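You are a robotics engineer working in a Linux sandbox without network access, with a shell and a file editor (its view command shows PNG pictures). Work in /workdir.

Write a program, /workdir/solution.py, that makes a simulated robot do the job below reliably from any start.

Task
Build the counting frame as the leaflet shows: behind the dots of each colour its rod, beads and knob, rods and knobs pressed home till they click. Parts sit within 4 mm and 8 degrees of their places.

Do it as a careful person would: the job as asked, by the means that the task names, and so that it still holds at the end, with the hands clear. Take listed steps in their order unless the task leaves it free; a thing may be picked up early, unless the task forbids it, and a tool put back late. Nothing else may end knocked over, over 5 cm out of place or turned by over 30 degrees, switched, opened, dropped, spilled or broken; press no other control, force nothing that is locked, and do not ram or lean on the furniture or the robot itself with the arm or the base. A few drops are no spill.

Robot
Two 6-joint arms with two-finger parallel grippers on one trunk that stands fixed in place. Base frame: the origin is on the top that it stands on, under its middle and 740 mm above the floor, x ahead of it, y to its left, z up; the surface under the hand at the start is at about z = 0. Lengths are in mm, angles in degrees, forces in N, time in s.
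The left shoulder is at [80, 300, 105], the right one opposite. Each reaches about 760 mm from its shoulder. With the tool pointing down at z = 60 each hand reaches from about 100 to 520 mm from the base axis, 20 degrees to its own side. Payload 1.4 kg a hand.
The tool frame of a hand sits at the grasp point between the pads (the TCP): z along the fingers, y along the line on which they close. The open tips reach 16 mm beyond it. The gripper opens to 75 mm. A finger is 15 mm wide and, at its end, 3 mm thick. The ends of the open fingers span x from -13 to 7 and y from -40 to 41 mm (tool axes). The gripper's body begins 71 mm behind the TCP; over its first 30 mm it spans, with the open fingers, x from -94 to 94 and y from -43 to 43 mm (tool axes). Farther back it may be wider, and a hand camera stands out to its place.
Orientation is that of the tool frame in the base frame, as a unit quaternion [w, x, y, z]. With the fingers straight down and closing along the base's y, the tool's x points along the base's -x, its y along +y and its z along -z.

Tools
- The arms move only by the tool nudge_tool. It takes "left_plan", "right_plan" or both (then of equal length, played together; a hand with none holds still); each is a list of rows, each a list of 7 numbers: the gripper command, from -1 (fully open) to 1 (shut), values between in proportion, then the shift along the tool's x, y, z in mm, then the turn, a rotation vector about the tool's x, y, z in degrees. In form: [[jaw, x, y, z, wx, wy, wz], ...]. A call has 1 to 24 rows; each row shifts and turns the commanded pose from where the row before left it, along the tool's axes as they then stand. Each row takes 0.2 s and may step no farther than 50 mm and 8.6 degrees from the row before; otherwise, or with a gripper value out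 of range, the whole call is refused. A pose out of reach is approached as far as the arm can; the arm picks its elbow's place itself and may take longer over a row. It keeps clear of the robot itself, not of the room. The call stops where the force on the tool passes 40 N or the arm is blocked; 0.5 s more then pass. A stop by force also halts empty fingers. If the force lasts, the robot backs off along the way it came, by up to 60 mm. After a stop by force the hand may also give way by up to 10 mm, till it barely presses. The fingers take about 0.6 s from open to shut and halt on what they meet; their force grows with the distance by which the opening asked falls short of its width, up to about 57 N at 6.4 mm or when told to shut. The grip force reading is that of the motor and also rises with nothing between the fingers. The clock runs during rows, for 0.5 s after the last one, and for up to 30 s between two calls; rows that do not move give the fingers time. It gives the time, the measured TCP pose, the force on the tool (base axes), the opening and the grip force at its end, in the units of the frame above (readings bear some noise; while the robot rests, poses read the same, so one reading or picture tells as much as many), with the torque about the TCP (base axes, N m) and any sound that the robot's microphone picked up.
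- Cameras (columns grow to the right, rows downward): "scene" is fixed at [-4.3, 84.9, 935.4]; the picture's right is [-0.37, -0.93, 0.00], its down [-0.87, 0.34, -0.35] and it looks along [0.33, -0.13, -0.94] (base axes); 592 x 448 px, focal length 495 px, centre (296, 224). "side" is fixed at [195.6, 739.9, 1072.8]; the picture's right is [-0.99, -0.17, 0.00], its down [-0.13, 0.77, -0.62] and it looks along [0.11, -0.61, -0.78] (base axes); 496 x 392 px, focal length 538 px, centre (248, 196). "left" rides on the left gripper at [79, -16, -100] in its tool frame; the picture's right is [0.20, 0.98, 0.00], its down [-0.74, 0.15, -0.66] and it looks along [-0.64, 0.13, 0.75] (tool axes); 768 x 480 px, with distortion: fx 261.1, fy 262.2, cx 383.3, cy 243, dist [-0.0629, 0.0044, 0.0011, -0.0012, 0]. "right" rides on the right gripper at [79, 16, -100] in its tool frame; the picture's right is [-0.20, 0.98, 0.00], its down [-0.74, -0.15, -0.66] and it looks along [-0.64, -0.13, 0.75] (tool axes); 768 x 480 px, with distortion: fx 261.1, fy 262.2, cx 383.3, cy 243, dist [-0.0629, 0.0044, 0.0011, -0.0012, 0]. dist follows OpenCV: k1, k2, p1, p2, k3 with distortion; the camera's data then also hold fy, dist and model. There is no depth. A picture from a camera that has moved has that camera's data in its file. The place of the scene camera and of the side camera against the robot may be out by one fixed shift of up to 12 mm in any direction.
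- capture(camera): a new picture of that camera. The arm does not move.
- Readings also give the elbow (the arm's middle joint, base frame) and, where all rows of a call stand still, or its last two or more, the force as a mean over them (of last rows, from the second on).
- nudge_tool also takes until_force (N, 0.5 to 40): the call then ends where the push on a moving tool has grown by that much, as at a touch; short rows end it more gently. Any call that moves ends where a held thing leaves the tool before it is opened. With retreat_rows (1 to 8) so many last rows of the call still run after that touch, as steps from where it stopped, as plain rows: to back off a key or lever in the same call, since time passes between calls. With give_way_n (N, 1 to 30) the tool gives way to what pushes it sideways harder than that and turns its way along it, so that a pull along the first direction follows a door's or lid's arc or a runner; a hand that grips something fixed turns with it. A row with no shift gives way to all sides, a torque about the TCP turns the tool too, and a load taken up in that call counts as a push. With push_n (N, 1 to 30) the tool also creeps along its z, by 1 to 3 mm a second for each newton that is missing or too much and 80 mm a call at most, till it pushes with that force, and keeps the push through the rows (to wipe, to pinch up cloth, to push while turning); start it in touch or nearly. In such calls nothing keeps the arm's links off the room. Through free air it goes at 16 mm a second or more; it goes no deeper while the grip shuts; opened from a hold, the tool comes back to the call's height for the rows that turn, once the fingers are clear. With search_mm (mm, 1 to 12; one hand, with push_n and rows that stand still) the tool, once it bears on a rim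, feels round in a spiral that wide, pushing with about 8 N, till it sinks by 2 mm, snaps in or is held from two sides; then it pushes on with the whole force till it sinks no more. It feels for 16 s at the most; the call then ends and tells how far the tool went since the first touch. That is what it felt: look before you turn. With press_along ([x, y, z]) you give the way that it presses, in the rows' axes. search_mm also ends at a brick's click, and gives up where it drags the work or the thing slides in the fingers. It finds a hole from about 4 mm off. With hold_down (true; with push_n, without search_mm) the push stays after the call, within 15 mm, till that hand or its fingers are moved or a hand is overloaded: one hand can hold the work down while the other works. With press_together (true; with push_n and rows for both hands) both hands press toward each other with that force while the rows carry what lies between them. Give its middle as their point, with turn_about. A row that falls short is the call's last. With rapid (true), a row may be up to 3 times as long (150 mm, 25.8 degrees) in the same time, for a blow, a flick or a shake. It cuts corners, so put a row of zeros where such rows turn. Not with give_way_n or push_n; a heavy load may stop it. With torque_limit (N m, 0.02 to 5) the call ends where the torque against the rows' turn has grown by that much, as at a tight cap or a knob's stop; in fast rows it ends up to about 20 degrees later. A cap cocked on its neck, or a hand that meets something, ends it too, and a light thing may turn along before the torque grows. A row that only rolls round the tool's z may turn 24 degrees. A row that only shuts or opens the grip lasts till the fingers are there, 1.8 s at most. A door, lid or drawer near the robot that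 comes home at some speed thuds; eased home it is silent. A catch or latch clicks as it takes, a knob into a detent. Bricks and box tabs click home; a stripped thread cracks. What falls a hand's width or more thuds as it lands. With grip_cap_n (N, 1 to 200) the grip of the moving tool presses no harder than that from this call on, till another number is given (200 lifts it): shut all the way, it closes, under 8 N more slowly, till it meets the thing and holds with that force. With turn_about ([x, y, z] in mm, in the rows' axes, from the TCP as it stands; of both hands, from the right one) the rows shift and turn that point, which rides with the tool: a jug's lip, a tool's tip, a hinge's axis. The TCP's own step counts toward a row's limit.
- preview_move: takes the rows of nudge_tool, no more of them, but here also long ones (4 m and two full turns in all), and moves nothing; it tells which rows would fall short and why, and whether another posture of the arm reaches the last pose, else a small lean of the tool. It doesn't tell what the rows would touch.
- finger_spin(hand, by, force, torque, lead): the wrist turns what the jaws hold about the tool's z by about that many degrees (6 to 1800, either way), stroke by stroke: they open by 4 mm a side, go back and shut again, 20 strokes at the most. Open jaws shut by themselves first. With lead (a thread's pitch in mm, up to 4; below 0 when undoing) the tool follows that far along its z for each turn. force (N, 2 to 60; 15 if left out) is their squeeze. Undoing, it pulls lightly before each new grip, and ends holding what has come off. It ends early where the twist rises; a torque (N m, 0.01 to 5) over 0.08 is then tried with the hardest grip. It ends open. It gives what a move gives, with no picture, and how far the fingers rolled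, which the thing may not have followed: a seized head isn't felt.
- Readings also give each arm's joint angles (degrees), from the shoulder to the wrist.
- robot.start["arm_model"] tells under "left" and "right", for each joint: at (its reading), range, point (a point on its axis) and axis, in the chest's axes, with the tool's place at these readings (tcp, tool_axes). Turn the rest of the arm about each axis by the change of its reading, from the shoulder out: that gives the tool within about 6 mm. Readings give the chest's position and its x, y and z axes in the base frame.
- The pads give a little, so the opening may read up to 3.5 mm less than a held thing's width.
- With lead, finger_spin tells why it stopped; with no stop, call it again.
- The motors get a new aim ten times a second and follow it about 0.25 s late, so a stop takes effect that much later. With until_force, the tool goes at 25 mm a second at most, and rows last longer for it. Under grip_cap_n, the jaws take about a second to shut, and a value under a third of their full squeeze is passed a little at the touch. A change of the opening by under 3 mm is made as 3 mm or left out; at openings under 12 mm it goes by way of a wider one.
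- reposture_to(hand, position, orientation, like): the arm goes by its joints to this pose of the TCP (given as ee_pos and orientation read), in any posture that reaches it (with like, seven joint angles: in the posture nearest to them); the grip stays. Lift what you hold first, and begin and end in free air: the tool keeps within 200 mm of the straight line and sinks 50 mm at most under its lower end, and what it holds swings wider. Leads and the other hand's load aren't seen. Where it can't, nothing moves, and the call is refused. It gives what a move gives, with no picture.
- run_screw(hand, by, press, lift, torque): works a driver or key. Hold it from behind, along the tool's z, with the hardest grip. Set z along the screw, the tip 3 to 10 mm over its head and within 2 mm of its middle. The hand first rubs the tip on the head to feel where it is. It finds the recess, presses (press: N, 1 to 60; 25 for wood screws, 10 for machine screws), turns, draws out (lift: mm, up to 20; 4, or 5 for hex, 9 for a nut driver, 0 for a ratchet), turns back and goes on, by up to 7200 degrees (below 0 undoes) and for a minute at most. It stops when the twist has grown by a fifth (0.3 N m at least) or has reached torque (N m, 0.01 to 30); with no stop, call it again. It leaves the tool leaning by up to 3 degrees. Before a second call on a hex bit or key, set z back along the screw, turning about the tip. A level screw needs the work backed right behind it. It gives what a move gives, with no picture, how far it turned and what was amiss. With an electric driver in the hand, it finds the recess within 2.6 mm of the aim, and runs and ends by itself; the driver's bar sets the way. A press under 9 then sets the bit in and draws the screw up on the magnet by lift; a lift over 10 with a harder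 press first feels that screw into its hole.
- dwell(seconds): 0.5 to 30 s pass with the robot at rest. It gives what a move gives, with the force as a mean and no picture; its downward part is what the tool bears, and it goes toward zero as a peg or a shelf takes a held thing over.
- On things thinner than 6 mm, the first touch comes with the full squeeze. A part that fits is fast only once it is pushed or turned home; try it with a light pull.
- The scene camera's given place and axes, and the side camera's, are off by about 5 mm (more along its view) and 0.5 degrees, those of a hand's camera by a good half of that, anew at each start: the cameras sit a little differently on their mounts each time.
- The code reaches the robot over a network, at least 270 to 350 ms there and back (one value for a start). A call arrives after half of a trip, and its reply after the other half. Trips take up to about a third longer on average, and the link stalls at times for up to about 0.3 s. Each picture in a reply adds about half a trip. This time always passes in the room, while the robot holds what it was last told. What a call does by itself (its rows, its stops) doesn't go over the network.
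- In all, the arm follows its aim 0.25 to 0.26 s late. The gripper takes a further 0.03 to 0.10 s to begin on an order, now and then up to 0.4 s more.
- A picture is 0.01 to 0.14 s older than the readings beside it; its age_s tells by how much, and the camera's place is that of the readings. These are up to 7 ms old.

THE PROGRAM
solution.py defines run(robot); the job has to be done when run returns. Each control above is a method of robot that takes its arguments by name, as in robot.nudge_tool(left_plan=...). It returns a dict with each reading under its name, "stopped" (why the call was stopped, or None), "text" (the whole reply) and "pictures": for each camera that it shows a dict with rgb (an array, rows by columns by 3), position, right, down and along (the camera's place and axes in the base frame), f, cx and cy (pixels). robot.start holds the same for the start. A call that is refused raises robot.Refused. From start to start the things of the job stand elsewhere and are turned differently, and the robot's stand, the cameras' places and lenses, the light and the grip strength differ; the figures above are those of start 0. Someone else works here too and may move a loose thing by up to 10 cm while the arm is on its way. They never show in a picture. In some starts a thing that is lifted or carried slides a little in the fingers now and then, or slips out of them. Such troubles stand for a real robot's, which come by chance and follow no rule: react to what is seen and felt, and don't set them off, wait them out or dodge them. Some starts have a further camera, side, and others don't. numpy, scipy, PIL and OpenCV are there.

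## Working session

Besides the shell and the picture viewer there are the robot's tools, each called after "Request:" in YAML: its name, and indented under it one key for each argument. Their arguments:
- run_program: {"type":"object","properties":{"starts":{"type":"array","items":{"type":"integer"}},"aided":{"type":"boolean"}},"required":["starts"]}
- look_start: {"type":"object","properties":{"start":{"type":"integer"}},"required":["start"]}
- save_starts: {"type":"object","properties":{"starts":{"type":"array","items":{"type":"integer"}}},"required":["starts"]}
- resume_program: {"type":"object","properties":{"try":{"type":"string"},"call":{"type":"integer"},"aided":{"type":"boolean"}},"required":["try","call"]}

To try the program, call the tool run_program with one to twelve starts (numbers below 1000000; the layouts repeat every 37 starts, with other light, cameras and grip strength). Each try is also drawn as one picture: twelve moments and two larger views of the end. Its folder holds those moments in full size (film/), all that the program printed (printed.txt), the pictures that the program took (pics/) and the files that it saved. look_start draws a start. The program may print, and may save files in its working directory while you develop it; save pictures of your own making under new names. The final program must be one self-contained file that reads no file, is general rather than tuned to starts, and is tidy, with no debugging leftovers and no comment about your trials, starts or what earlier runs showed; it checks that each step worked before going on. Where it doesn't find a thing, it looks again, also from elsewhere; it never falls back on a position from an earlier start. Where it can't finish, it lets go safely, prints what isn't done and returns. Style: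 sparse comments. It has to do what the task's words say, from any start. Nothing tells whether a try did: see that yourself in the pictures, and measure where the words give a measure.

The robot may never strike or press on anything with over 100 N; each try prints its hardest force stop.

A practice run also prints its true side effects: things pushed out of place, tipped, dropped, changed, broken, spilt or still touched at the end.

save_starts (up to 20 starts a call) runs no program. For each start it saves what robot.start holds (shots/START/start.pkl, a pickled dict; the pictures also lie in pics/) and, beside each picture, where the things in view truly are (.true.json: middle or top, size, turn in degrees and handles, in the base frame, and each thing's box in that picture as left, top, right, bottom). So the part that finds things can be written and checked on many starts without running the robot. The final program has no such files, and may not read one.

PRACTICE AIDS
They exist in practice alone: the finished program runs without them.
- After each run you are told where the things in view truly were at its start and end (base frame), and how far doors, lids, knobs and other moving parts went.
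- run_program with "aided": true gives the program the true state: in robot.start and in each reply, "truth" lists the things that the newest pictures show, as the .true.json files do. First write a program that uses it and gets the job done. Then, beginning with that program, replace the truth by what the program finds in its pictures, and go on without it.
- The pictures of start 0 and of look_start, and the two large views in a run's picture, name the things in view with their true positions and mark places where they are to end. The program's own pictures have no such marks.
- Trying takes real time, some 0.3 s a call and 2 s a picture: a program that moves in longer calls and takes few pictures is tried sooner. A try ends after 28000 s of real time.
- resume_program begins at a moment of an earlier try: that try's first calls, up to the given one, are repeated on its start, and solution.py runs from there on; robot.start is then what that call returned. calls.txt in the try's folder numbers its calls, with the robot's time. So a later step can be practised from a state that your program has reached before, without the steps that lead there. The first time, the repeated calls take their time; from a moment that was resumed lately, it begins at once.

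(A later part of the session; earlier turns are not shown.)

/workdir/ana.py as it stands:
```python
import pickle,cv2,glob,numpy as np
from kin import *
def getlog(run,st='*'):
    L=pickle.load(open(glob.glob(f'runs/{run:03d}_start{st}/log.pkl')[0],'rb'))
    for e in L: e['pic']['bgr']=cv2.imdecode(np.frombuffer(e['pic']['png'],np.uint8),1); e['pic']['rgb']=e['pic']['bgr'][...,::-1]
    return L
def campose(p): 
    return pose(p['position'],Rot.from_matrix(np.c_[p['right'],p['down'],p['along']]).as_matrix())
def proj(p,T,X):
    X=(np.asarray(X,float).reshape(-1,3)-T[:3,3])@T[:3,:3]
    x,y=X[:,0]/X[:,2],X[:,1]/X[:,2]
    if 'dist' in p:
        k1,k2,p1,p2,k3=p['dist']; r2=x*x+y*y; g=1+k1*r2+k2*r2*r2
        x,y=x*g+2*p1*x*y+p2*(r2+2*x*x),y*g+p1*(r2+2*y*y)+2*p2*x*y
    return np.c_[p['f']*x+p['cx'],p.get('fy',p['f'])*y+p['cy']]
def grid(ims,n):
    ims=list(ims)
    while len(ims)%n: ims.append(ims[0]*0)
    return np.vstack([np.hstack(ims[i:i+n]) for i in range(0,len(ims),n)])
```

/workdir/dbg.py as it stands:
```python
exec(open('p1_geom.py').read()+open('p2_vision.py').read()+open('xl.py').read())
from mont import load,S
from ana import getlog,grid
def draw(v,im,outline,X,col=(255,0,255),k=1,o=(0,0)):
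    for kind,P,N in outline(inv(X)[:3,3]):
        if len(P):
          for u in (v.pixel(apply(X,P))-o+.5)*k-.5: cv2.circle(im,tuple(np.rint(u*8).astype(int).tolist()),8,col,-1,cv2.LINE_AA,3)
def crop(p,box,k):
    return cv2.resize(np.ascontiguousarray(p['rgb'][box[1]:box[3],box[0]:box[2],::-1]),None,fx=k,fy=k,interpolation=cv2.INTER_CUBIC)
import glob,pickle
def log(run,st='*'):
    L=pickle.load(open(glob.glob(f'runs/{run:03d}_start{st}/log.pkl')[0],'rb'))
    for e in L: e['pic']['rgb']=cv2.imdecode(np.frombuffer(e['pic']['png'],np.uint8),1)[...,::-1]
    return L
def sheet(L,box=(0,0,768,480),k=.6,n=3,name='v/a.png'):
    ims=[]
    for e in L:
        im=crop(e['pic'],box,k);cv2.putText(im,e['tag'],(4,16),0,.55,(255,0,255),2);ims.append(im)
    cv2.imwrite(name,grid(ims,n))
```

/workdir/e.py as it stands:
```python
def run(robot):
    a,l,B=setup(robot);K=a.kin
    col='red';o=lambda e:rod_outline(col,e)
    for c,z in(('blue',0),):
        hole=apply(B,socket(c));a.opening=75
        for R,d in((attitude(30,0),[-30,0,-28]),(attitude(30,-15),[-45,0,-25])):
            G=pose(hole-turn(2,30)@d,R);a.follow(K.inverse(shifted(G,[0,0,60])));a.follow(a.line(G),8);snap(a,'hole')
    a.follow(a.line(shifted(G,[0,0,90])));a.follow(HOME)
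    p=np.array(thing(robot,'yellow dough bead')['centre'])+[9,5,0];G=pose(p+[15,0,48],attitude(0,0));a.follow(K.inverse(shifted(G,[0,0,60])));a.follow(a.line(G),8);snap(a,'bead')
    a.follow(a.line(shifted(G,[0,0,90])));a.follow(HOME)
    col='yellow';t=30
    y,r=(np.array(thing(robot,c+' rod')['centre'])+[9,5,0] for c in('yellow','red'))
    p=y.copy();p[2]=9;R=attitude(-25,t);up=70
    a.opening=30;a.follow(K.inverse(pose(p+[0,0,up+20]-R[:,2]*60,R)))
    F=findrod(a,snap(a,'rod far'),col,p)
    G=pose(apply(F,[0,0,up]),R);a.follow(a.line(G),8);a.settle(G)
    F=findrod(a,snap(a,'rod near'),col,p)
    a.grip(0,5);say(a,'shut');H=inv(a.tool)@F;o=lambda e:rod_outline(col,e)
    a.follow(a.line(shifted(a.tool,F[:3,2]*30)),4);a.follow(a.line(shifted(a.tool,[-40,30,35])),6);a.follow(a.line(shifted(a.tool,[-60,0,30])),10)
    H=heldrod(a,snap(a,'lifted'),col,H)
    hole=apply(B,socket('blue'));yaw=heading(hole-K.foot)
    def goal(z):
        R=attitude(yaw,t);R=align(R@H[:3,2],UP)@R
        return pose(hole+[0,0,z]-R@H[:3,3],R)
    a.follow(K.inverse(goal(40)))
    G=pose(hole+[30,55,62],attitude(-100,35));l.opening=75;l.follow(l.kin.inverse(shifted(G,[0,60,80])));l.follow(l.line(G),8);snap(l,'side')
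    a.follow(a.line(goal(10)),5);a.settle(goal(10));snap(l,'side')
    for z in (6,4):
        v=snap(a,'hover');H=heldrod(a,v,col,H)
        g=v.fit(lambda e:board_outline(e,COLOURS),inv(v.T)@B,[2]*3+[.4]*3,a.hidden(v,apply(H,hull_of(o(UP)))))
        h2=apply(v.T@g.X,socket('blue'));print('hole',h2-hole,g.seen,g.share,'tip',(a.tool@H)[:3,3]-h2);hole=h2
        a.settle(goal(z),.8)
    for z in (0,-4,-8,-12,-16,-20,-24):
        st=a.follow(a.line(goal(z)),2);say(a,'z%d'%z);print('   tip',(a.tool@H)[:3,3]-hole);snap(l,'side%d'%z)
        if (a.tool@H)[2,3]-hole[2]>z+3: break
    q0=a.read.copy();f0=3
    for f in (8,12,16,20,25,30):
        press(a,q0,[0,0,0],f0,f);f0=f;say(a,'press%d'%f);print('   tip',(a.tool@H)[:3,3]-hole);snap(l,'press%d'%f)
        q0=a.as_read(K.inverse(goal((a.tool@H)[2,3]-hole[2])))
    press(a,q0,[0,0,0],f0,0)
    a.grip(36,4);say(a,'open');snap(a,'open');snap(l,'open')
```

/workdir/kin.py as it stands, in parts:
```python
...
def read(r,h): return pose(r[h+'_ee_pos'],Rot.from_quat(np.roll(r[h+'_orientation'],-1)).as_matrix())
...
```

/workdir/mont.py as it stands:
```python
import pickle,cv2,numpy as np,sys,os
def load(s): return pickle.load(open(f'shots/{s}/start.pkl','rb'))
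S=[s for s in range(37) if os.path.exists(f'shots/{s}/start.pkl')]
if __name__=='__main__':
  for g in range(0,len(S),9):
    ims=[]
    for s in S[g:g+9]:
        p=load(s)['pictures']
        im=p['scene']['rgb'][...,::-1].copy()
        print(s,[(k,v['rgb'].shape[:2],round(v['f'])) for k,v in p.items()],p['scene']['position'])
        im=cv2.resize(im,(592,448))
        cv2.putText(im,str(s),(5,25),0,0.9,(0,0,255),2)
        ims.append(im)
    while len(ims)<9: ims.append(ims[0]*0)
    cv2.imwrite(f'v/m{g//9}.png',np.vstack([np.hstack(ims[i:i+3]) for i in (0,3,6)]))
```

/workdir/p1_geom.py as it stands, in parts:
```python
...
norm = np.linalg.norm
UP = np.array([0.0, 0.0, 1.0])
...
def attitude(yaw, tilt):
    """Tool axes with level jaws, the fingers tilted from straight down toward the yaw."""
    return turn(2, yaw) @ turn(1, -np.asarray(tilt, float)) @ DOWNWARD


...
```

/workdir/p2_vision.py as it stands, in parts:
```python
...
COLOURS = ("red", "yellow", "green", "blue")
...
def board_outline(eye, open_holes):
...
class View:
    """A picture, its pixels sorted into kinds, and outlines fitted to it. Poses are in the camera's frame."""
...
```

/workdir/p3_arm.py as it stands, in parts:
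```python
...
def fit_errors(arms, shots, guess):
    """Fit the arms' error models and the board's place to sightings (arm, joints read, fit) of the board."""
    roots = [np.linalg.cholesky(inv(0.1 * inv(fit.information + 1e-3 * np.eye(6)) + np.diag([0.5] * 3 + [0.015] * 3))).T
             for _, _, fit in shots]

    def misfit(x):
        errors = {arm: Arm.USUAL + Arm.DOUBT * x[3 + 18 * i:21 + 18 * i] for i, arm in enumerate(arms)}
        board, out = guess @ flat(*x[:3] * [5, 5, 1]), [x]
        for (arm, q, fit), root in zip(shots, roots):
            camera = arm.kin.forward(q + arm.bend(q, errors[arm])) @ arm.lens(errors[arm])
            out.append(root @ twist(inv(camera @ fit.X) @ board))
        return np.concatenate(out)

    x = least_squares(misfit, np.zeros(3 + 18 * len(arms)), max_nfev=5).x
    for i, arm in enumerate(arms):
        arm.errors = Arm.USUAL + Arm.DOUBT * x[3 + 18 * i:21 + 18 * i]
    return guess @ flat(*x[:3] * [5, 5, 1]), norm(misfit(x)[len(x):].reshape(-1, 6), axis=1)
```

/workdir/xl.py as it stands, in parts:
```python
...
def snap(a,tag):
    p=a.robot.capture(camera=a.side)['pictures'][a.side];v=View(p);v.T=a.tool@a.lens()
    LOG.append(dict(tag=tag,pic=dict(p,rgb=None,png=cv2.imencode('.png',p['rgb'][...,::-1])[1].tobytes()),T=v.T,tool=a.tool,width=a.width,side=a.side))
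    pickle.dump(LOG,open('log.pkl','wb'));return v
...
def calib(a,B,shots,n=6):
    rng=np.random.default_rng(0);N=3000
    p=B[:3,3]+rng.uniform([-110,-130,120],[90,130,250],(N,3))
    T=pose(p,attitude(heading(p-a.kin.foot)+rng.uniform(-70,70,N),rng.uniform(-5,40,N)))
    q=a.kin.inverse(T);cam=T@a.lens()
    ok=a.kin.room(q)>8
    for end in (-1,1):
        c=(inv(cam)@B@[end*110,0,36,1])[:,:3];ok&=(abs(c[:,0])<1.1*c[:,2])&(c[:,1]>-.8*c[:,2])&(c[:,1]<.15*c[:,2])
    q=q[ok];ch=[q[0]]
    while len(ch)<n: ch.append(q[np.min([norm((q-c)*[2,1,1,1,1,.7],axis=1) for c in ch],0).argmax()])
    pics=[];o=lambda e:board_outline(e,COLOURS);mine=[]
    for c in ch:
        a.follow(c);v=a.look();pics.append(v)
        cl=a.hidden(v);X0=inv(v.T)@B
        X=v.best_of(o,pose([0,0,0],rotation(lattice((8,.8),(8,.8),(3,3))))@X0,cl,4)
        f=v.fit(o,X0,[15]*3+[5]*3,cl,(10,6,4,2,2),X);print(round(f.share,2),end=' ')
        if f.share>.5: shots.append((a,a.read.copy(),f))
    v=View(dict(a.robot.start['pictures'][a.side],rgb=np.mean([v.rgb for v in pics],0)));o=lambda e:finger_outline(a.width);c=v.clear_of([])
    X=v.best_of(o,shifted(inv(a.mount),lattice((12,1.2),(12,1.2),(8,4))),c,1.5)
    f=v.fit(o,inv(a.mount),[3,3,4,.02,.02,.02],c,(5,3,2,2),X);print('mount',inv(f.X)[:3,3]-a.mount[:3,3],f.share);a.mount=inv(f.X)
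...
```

Request:
run_program:
  starts: [0]
  aided: true

```text
start 0: the program crashed; ended at 123 s after 44 calls; force stops 0; side effects: none; picture: runs/012_start0/film.png
truly, at the start (base frame, mm): counting frame base middle [341.0, -7.0, 18.0], turned -156.0 degrees; red dough bead middle [396.0, 277.0, 22.0], turned 92.0 degrees; yellow dough bead middle [270.0, -212.0, 22.0], turned 137.0 degrees; yellow dough bead middle [249.0, 270.0, 22.0], turned -80.0 degrees; green dough bead middle [323.0, 271.0, 22.0], turned -174.0 degrees; green dough bead middle [471.0, 277.0, 22.0], turned -33.0 degrees; green dough bead middle [274.0, -290.0, 22.0], turned 106.0 degrees; blue dough bead middle [248.0, 187.0, 22.0], turned -127.0 degrees; blue dough bead middle [326.0, 188.0, 22.0], turned 14.0 degrees; blue dough bead middle [470.0, 196.0, 22.0], turned 155.0 degrees; blue dough bead middle [397.0, 194.0, 22.0], turned -64.0 degrees; red rod middle [483.0, -276.0, 43.0], turned -90.0 degrees; red knob middle [346.0, -292.0, 20.0], turned -90.0 degrees; yellow rod middle [483.0, -180.0, 60.0], turned -90.0 degrees; yellow knob middle [413.0, -212.0, 20.0], turned -90.0 degrees; green rod middle [483.0, -324.0, 77.0], turned -90.0 degrees
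truly, at the end (base frame, mm): counting frame base middle [341.0, -7.0, 18.0], turned -156.0 degrees; red dough bead middle [396.0, 277.0, 22.0], turned 92.0 degrees; yellow dough bead middle [270.0, -212.0, 22.0], turned 137.0 degrees; yellow dough bead middle [249.0, 270.0, 22.0], turned -80.0 degrees; green dough bead middle [323.0, 271.0, 22.0], turned -174.0 degrees; green dough bead middle [471.0, 277.0, 22.0], turned -33.0 degrees; green dough bead middle [274.0, -290.0, 22.0], turned 106.0 degrees; blue dough bead middle [248.0, 187.0, 22.0], turned -127.0 degrees; blue dough bead middle [326.0, 188.0, 22.0], turned 14.0 degrees; blue dough bead middle [470.0, 196.0, 22.0], turned 155.0 degrees; blue dough bead middle [397.0, 194.0, 22.0], turned -64.0 degrees; red rod middle [483.0, -276.0, 43.0], turned -90.0 degrees; red knob middle [346.0, -292.0, 20.0], turned -90.0 degrees; yellow rod middle [483.0, -180.0, 60.0], turned -90.0 degrees; yellow knob middle [413.0, -212.0, 20.0], turned -90.0 degrees; green rod middle [483.0, -324.0, 77.0], turned -90.0 degrees
0.9 0.94 0.9 1.0 0.85 0.99 0.6 mount [ 1.6  -0.91 -2.08] 1.0
0.95 0.8 0.97 0.99 0.83 0.7 1.0 mount [ 0.47 -0.94 -0.92] 1.0
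B
[-10.01  -1.47   0.     0.     0.     0.58]
[4.62 3.8  6.87 2.83 3.69 3.28 7.23 2.63 6.15 3.6  2.42 2.86 2.93 1.71]
[ 0.27 -0.15 -1.91 -2.14  0.86 -1.2   0.    0.06  0.23  0.41  0.63  0.   -0.06 -0.1  -0.07  1.17  0.35 -0.72]
[ 1.47 -1.09 -1.3  -0.43 -1.01 -0.85 -0.    0.14  0.36  0.42  1.01 -0.   -0.26  0.24  0.08 -0.05 -0.28 -0.65]
Traceback (most recent call last):
  File "solution.py", line 654, in run
    a.follow(a.line(shifted(G,[0,0,90])));a.follow(HOME)
                                          ~~~~~~~~^^^^^^
  File "solution.py", line 512, in follow
    stopped = self.send(np.array(aims), **options)
  File "solution.py", line 481, in send
    self.take_readings(self.robot.nudge_tool(**{self.side + "_plan": rows.tolist()}, **options))
                       ~~~~~~~~~~~~~~~~~~~~~^^^^^^^^^^^^^^^^^^^^^^^^^^^^^^^^^^^^^^^^^^^^^^^^^^^
Refused: row 1 steps farther than a row can; nothing moved
```

```bash
cd /workdir; python -c "
exec(open('dbg.py').read())
L=log(12);print([e['tag'] for e in L]);sheet(L[:3]+[e for e in L if e['side']=='left'][:9],(184,40,584,320),.9,4)"
```

```text
['hole', 'hole']
```

View /workdir/v/a.png

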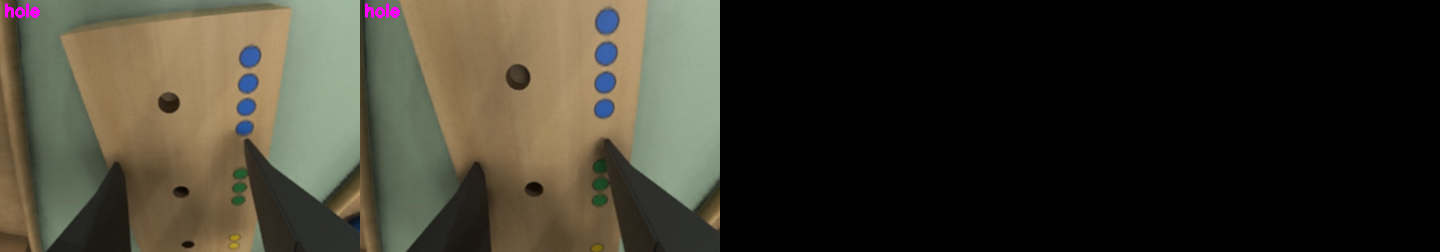

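```bash
cd /workdir; python -c "
exec(open('dbg.py').read())
L=log(12);cv2.imwrite('v/b.png',np.hstack([crop(L[0]['pic'],(350,132,394,176),10),crop(L[1]['pic'],(338,104,382,148),10)]))"
python - <<'E'
s=open('e.py').read()
a=s.index("    for c,z in");b=s.index("    p=np.array(thing")
open('e.py','w').write(s[:a]+"    a.opening=75\n"+s[b:].replace("attitude(0,0))","attitude(0,8))"))
E
cat p1_geom.py p2_vision.py p3_arm.py xl.py e.py > solution.py
```

```text
(no output)
```

Request:
run_program:
  starts: [0]
  aided: true

```text
start 0: the program crashed; ended at 178 s after 63 calls; force stops 0; side effects: count rod yellow is still touched; picture: runs/013_start0/film.png
truly, at the start (base frame, mm): counting frame base middle [341.0, -7.0, 18.0], turned -156.0 degrees; red dough bead middle [396.0, 277.0, 22.0], turned 92.0 degrees; yellow dough bead middle [270.0, -212.0, 22.0], turned 137.0 degrees; yellow dough bead middle [249.0, 270.0, 22.0], turned -80.0 degrees; green dough bead middle [323.0, 271.0, 22.0], turned -174.0 degrees; green dough bead middle [471.0, 277.0, 22.0], turned -33.0 degrees; green dough bead middle [274.0, -290.0, 22.0], turned 106.0 degrees; blue dough bead middle [248.0, 187.0, 22.0], turned -127.0 degrees; blue dough bead middle [326.0, 188.0, 22.0], turned 14.0 degrees; blue dough bead middle [470.0, 196.0, 22.0], turned 155.0 degrees; blue dough bead middle [397.0, 194.0, 22.0], turned -64.0 degrees; red rod middle [483.0, -276.0, 43.0], turned -90.0 degrees; red knob middle [346.0, -292.0, 20.0], turned -90.0 degrees; yellow rod middle [483.0, -180.0, 60.0], turned -90.0 degrees; yellow knob middle [413.0, -212.0, 20.0], turned -90.0 degrees; green rod middle [483.0, -324.0, 77.0], turned -90.0 degrees
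truly, at the end (base frame, mm): counting frame base middle [341.0, -7.0, 18.0], turned -156.0 degrees; red dough bead middle [396.0, 277.0, 22.0], turned 92.0 degrees; yellow dough bead middle [270.0, -212.0, 22.0], turned 137.0 degrees; yellow dough bead middle [249.0, 270.0, 22.0], turned -80.0 degrees; green dough bead middle [323.0, 271.0, 22.0], turned -174.0 degrees; green dough bead middle [471.0, 277.0, 22.0], turned -33.0 degrees; green dough bead middle [274.0, -290.0, 22.0], turned 106.0 degrees; blue dough bead middle [248.0, 187.0, 22.0], turned -127.0 degrees; blue dough bead middle [326.0, 188.0, 22.0], turned 14.0 degrees; blue dough bead middle [470.0, 196.0, 22.0], turned 155.0 degrees; blue dough bead middle [397.0, 194.0, 22.0], turned -64.0 degrees; red rod middle [483.0, -276.0, 43.0], turned -90.0 degrees; red knob middle [346.0, -292.0, 20.0], turned -90.0 degrees; yellow rod middle [232.0, -94.0, 87.0], turned -13.0 degrees; yellow knob middle [413.0, -212.0, 20.0], turned -90.0 degrees; green rod middle [483.0, -324.0, 77.0], turned -90.0 degrees
0.91 0.94 0.92 1.0 0.84 0.99 0.61 mount [ 1.67 -0.92 -2.17] 1.0
0.95 0.87 0.97 0.99 0.83 0.7 1.0 mount [ 0.51 -0.94 -0.97] 1.0
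B
[-6.99 -3.97  0.    0.    0.    1.32]
[ 3.24  6.31  7.18  4.68  5.52  2.44 17.44  3.41  7.67  4.35  2.87  3.31  3.66  1.91]
[ 0.75 -0.67 -1.13 -2.32  0.92 -0.97 -0.    0.08  0.18  0.42  0.93 -0.   -0.09 -0.06 -0.04  1.25  0.2  -1.15]
[ 1.23 -1.82 -0.46 -0.74 -1.01  0.1   0.    0.15  0.35  0.72  0.99 -0.   -0.21  0.28  0.06  0.41 -0.24 -0.35]
rod [-1.74  4.91 -1.02] [0.02 0.01 1.  ] 82.0 0.72
rod [ 0.27  2.69 -2.36] [ 0.04 -0.01  1.  ] 82.0 0.84
shut p [ 491.8  -171.3    78.82] F [-1.1  0.3  1.2] w 10.5 g 57.3 lag [ 0.02  0.23  0.75 -0.63  0.09  0.34]  
held [-0.63 -0.02  0.62  0.07 -0.13 -0.04] 62.0 0.97
held [-1.24 -0.24 -0.39 -0.43  1.83  0.28] 62.0 0.94
hole [-2.52  6.21  0.5 ] 212.0 0.9952830188679245 tip [-12.69 -47.35   0.94]
Traceback (most recent call last):
  File "solution.py", line 674, in run
    a.settle(goal(z),.8)
    ~~~~~~~~^^^^^^^^^^^^
  File "solution.py", line 539, in settle
    self.follow(self.line(goal), 5)
    ~~~~~~~~~~~^^^^^^^^^^^^^^^^^^^^
  File "solution.py", line 512, in follow
    stopped = self.send(np.array(aims), **options)
  File "solution.py", line 481, in send
    self.take_readings(self.robot.nudge_tool(**{self.side + "_plan": rows.tolist()}, **options))
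                       ~~~~~~~~~~~~~~~~~~~~~^^^^^^^^^^^^^^^^^^^^^^^^^^^^^^^^^^^^^^^^^^^^^^^^^^^
Refused: row 1 steps farther than a row can; nothing moved
```

```bash
cd /workdir; python -c "
exec(open('dbg.py').read())
L=log(13);print([e['tag'] for e in L]);sheet(L[:1]+[e for e in L if e['side']=='left'][:11],(234,60,534,300),1.1,4)
a=cv2.imread('v/a.png');b=cv2.imread('v/b.png');b=cv2.resize(b,None,fx=.6,fy=.6);cv2.imwrite('v/a.png',np.vstack([a,np.pad(b,((0,0),(0,a.shape[1]-b.shape[1]),(0,0)))]))"
```

```text
['bead', 'rod far', 'rod near', 'lifted', 'side', 'side', 'hover']
```

View /workdir/v/a.png

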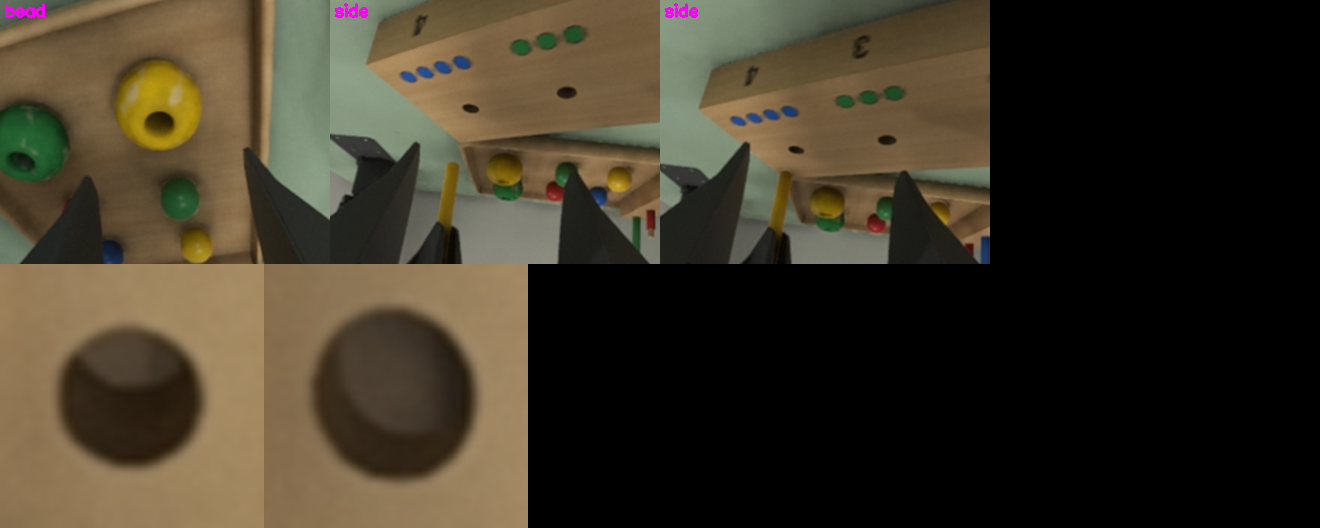

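```bash
cd /workdir; ls runs/013_start0/pics | head -8; cat runs/013_start0/pics/002_left.json 2>/dev/null | head -c 600; cat > t2.py <<'E'
exec(open('dbg.py').read()+open('p3_arm.py').read())
import json
fs=[f for f in sorted(glob.glob('runs/013_start0/pics/*.png')) if '000_' not in f][:14]
shots=pickle.load(open('runs/013_start0/shots.pkl','rb'));ims=[]
for i in (1,2,6,8):
    p=json.load(open(fs[i][:-3]+'json'));p['rgb']=cv2.imread(fs[i])[...,::-1];v=View(p)
    b=(100,0,700,300);im=crop(p,b,1.25);draw(v,im,lambda e:board_outline(e,COLOURS),shots[i][2]['X'],k=1.25,o=b[:2]);ims.append(im)
cv2.imwrite('v/a.png',grid(ims,2))
E
python t2.py
```

```text
000_left.json
000_left.png
000_right.json
000_right.png
000_scene.json
000_scene.png
000_side.json
000_side.png
```

View /workdir/v/a.png

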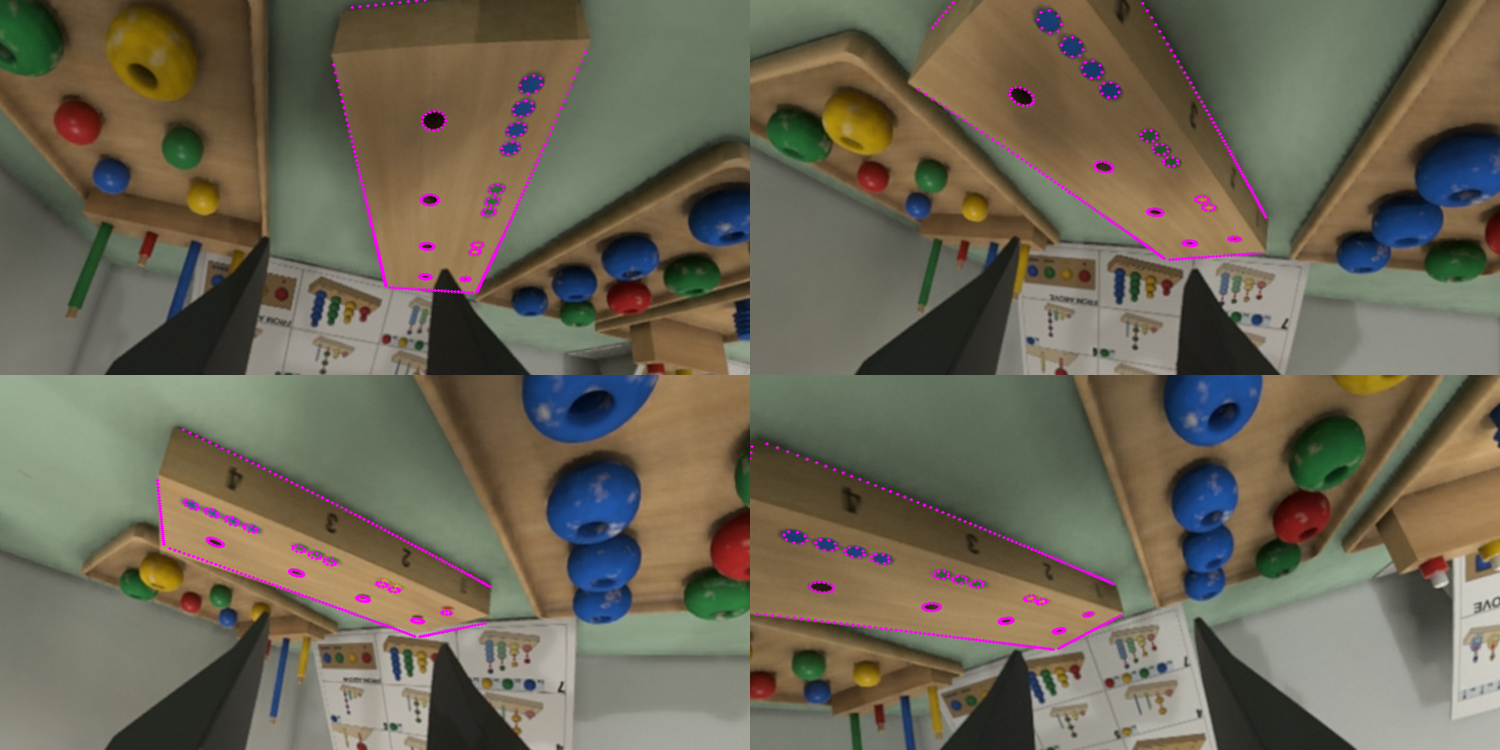

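```bash
cd /workdir; python - <<'E'
s=open('xl.py').read()
s=s.replace("    q=q[ok];ch","    d=cam[:,:3,3]-B[:3,3]-36*UP;ok&=d[:,2]>.65*norm(d,axis=1)\n    q=q[ok];ch")
open('xl.py','w').write(s)
s=open('p3_arm.py').read()
s=s.replace("max_nfev=5)",'loss="soft_l1", f_scale=2, max_nfev=8)')
open('p3_arm.py','w').write(s)
s=open('e.py').read()
a=s.index("    a.opening=75");b=s.index("    col='yellow'")
s=s[:a]+s[b:]
s='\n'.join(l for l in s.split('\n') if 'l.opening=75' not in l)
s=s.replace(";snap(l,'side')","").replace("snap(l,'side%d'%z)","snap(a,'z%d'%z)").replace("snap(l,'press%d'%f)","snap(a,'press%d'%f)").replace(";snap(l,'open')","")
open('e.py','w').write(s)
E
cat p1_geom.py p2_vision.py p3_arm.py xl.py e.py > solution.py
```

```text
(no output)
```

Request:
run_program:
  starts: [0]
  aided: true

```text
start 0: the program ran to its end; ended at 168 s after 72 calls; force stops 0; side effects: none; picture: runs/014_start0/film.png
truly, at the start (base frame, mm): counting frame base middle [341.0, -7.0, 18.0], turned -156.0 degrees; red dough bead middle [396.0, 277.0, 22.0], turned 92.0 degrees; yellow dough bead middle [270.0, -212.0, 22.0], turned 137.0 degrees; yellow dough bead middle [249.0, 270.0, 22.0], turned -80.0 degrees; green dough bead middle [323.0, 271.0, 22.0], turned -174.0 degrees; green dough bead middle [471.0, 277.0, 22.0], turned -33.0 degrees; green dough bead middle [274.0, -290.0, 22.0], turned 106.0 degrees; blue dough bead middle [248.0, 187.0, 22.0], turned -127.0 degrees; blue dough bead middle [326.0, 188.0, 22.0], turned 14.0 degrees; blue dough bead middle [470.0, 196.0, 22.0], turned 155.0 degrees; blue dough bead middle [397.0, 194.0, 22.0], turned -64.0 degrees; red rod middle [483.0, -276.0, 43.0], turned -90.0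 degrees; red knob middle [346.0, -292.0, 20.0], turned -90.0 degrees; yellow rod middle [483.0, -180.0, 60.0], turned -90.0 degrees; yellow knob middle [413.0, -212.0, 20.0], turned -90.0 degrees; green rod middle [483.0, -324.0, 77.0], turned -90.0 degrees
truly, at the end (base frame, mm): counting frame base middle [341.0, -7.0, 18.0], turned -156.0 degrees; red dough bead middle [396.0, 277.0, 22.0], turned 92.0 degrees; yellow dough bead middle [270.0, -212.0, 22.0], turned 137.0 degrees; yellow dough bead middle [249.0, 270.0, 22.0], turned -80.0 degrees; green dough bead middle [323.0, 271.0, 22.0], turned -174.0 degrees; green dough bead middle [471.0, 277.0, 22.0], turned -33.0 degrees; green dough bead middle [274.0, -290.0, 22.0], turned 106.0 degrees; blue dough bead middle [248.0, 187.0, 22.0], turned -127.0 degrees; blue dough bead middle [326.0, 188.0, 22.0], turned 14.0 degrees; blue dough bead middle [470.0, 196.0, 22.0], turned 155.0 degrees; blue dough bead middle [397.0, 194.0, 22.0], turned -64.0 degrees; red rod middle [483.0, -276.0, 43.0], turned -90.0 degrees; red knob middle [346.0, -292.0, 20.0], turned -90.0 degrees; yellow rod middle [248.0, -55.0, 69.0], turned -10.0 degrees; yellow knob middle [413.0, -212.0, 20.0], turned -90.0 degrees; green rod middle [483.0, -324.0, 77.0], turned -90.0 degrees
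0.88 0.99 1.0 0.98 0.91 0.99 0.95 mount [ 1.62 -0.91 -2.17] 1.0
0.95 0.94 0.97 1.0 0.85 0.94 0.92 mount [ 0.46 -0.94 -0.86] 0.9905660377358491
B
[-9.75 -2.55  0.    0.    0.    0.65]
[ 5.81  3.56  3.11  3.62  5.28  3.55  2.45  3.21  4.2   3.14  2.53  4.56 10.84  4.29]
[ 0.48 -0.33 -1.93 -2.24  0.79 -1.18  0.    0.04  0.28  0.42  0.9   0.   -0.01  0.3   0.05  0.42 -0.14 -0.25]
[ 1.42 -0.58 -0.64 -0.17 -1.09 -0.68  0.    0.09  0.17  0.46  0.87  0.   -0.28  0.12  0.07  0.34 -0.25 -0.1 ]
rod [ 1.09  2.12 -0.77] [ 0.02 -0.    1.  ] 82.0 0.79
rod [ 2.87  0.2  -0.64] [ 0.06 -0.03  1.  ] 82.0 0.84
shut p [ 494.03 -172.88   78.01] F [0.6 0.5 2. ] w 10.5 g 57.4 lag [-0.26  0.51  0.39 -0.38  0.52  0.43]  
held [-0.91  0.45  0.73  0.39  0.36 -0.27] 60.0 0.97
held [ 0.06 -0.15  1.68 -0.19 -0.26  0.13] 62.0 0.94
hole [ 1.67 -0.74  0.45] 265.0 0.9132075471698113 tip [-1.17  1.5   6.7 ]
held [-0.5  -0.14  0.44 -0.11  0.52  0.07] 62.0 0.94
hole [ 0.02 -0.   -0.01] 266.0 0.9285714285714286 tip [ 0.55 -0.36  6.59]
z0 p [251.86 -56.51 106.5 ] F [0.1 0.  1.5] w 10.5 g 56.8 lag [ 0.2   0.49  0.41 -0.43 -0.3  -0.28]  
   tip [-0.92 -0.07 -0.97]
z-4 p [251.86 -56.83 105.64] F [2.1 3.4 3.4] w 10.5 g 56.6 lag [ 0.25 -0.51  0.53 -0.58 -0.37  0.35]  
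   tip [-0.69 -0.16 -1.8 ]
z-8 p [252.45 -55.23 105.4 ] F [-0.6 -1.2  9.2] w 10.5 g 57.0 lag [-0.13  0.64  0.7  -0.67 -0.18  0.31]  
   tip [ 0.8   1.68 -1.94]
press8 p [252.16 -56.25 104.72] F [ 0.  -0.8 11.8] w 10.5 g 57.1 lag [ 0.06  1.91  1.53  4.53  0.16 -0.28]  
   tip [ 0.69  0.72 -2.6 ]
press12 p [252.96 -57.3  103.16] F [-1.5 -1.8 13.1] w 10.5 g 57.1 lag [-0.08  2.57  2.35  7.11  0.65 -0.4 ]  
   tip [ 1.18 -0.77 -4.22]
press16 p [252.62 -58.05 100.82] F [-0.7 -1.2 18.1] w 10.5 g 57.0 lag [-0.    3.22  3.41  8.79  0.68 -0.43]  
   tip [ 0.51 -1.84 -6.61]
press20 p [252.76 -58.4   98.12] F [-1.1 -1.9 20.9] w 10.5 g 56.8 lag [-0.    4.01  4.3  10.77  0.89 -0.39]  
   tip [ 0.7  -2.29 -9.31]
press25 p [256.69 -54.53  95.88] F [ 0.8  0.9 23.7] w 10.7 g 56.5 lag [ 0.07  4.67  5.4  14.93  1.11 -0.59]  
   tip [  5.64   2.57 -11.39]
press30 p [260.85 -50.42  93.01] F [ 2.8  2.1 25.5] w 10.7 g 56.8 lag [ 0.14  5.09  6.68 19.89  1.36 -0.76]  
   tip [ 10.58   7.4  -14.12]
open p [254.72 -54.44  88.79] F [-0.6  1.  -1.4] w 35.5 g 0.2 lag [ 0.18 -0.54 -0.84  1.89 -0.19 -0.06]
```

```bash
cd /workdir; head -20 runs/014_start0/printed.txt | cut -c1-200; python -c "
exec(open('dbg.py').read())
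L=log(14);print([e['tag'] for e in L]);sheet(L[3:],(320,70,440,330),1.5,8)"
```

```text
0.88 0.99 1.0 0.98 0.91 0.99 0.95 mount [ 1.62 -0.91 -2.17] 1.0
0.95 0.94 0.97 1.0 0.85 0.94 0.92 mount [ 0.46 -0.94 -0.86] 0.9905660377358491
B
[-9.75 -2.55  0.    0.    0.    0.65]
[ 5.81  3.56  3.11  3.62  5.28  3.55  2.45  3.21  4.2   3.14  2.53  4.56 10.84  4.29]
[ 0.48 -0.33 -1.93 -2.24  0.79 -1.18  0.    0.04  0.28  0.42  0.9   0.   -0.01  0.3   0.05  0.42 -0.14 -0.25]
[ 1.42 -0.58 -0.64 -0.17 -1.09 -0.68  0.    0.09  0.17  0.46  0.87  0.   -0.28  0.12  0.07  0.34 -0.25 -0.1 ]
rod [ 1.09  2.12 -0.77] [ 0.02 -0.    1.  ] 82.0 0.79
rod [ 2.87  0.2  -0.64] [ 0.06 -0.03  1.  ] 82.0 0.84
shut p [ 494.03 -172.88   78.01] F [0.6 0.5 2. ] w 10.5 g 57.4 lag [-0.26  0.51  0.39 -0.38  0.52  0.43]  
held [-0.91  0.45  0.73  0.39  0.36 -0.27] 60.0 0.97
held [ 0.06 -0.15  1.68 -0.19 -0.26  0.13] 62.0 0.94
hole [ 1.67 -0.74  0.45] 265.0 0.9132075471698113 tip [-1.17  1.5   6.7 ]
held [-0.5  -0.14  0.44 -0.11  0.52  0.07] 62.0 0.94
hole [ 0.02 -0.   -0.01] 266.0 0.9285714285714286 tip [ 0.55 -0.36  6.59]
z0 p [251.86 -56.51 106.5 ] F [0.1 0.  1.5] w 10.5 g 56.8 lag [ 0.2   0.49  0.41 -0.43 -0.3  -0.28]  
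   tip [-0.92 -0.07 -0.97]
z-4 p [251.86 -56.83 105.64] F [2.1 3.4 3.4] w 10.5 g 56.6 lag [ 0.25 -0.51  0.53 -0.58 -0.37  0.35]  
   tip [-0.69 -0.16 -1.8 ]
z-8 p [252.45 -55.23 105.4 ] F [-0.6 -1.2  9.2] w 10.5 g 57.0 lag [-0.13  0.64  0.7  -0.67 -0.18  0.31]  
['rod far', 'rod near', 'lifted', 'hover', 'hover', 'z0', 'z-4', 'z-8', 'press8', 'press12', 'press16', 'press20', 'press25', 'press30', 'open']
```

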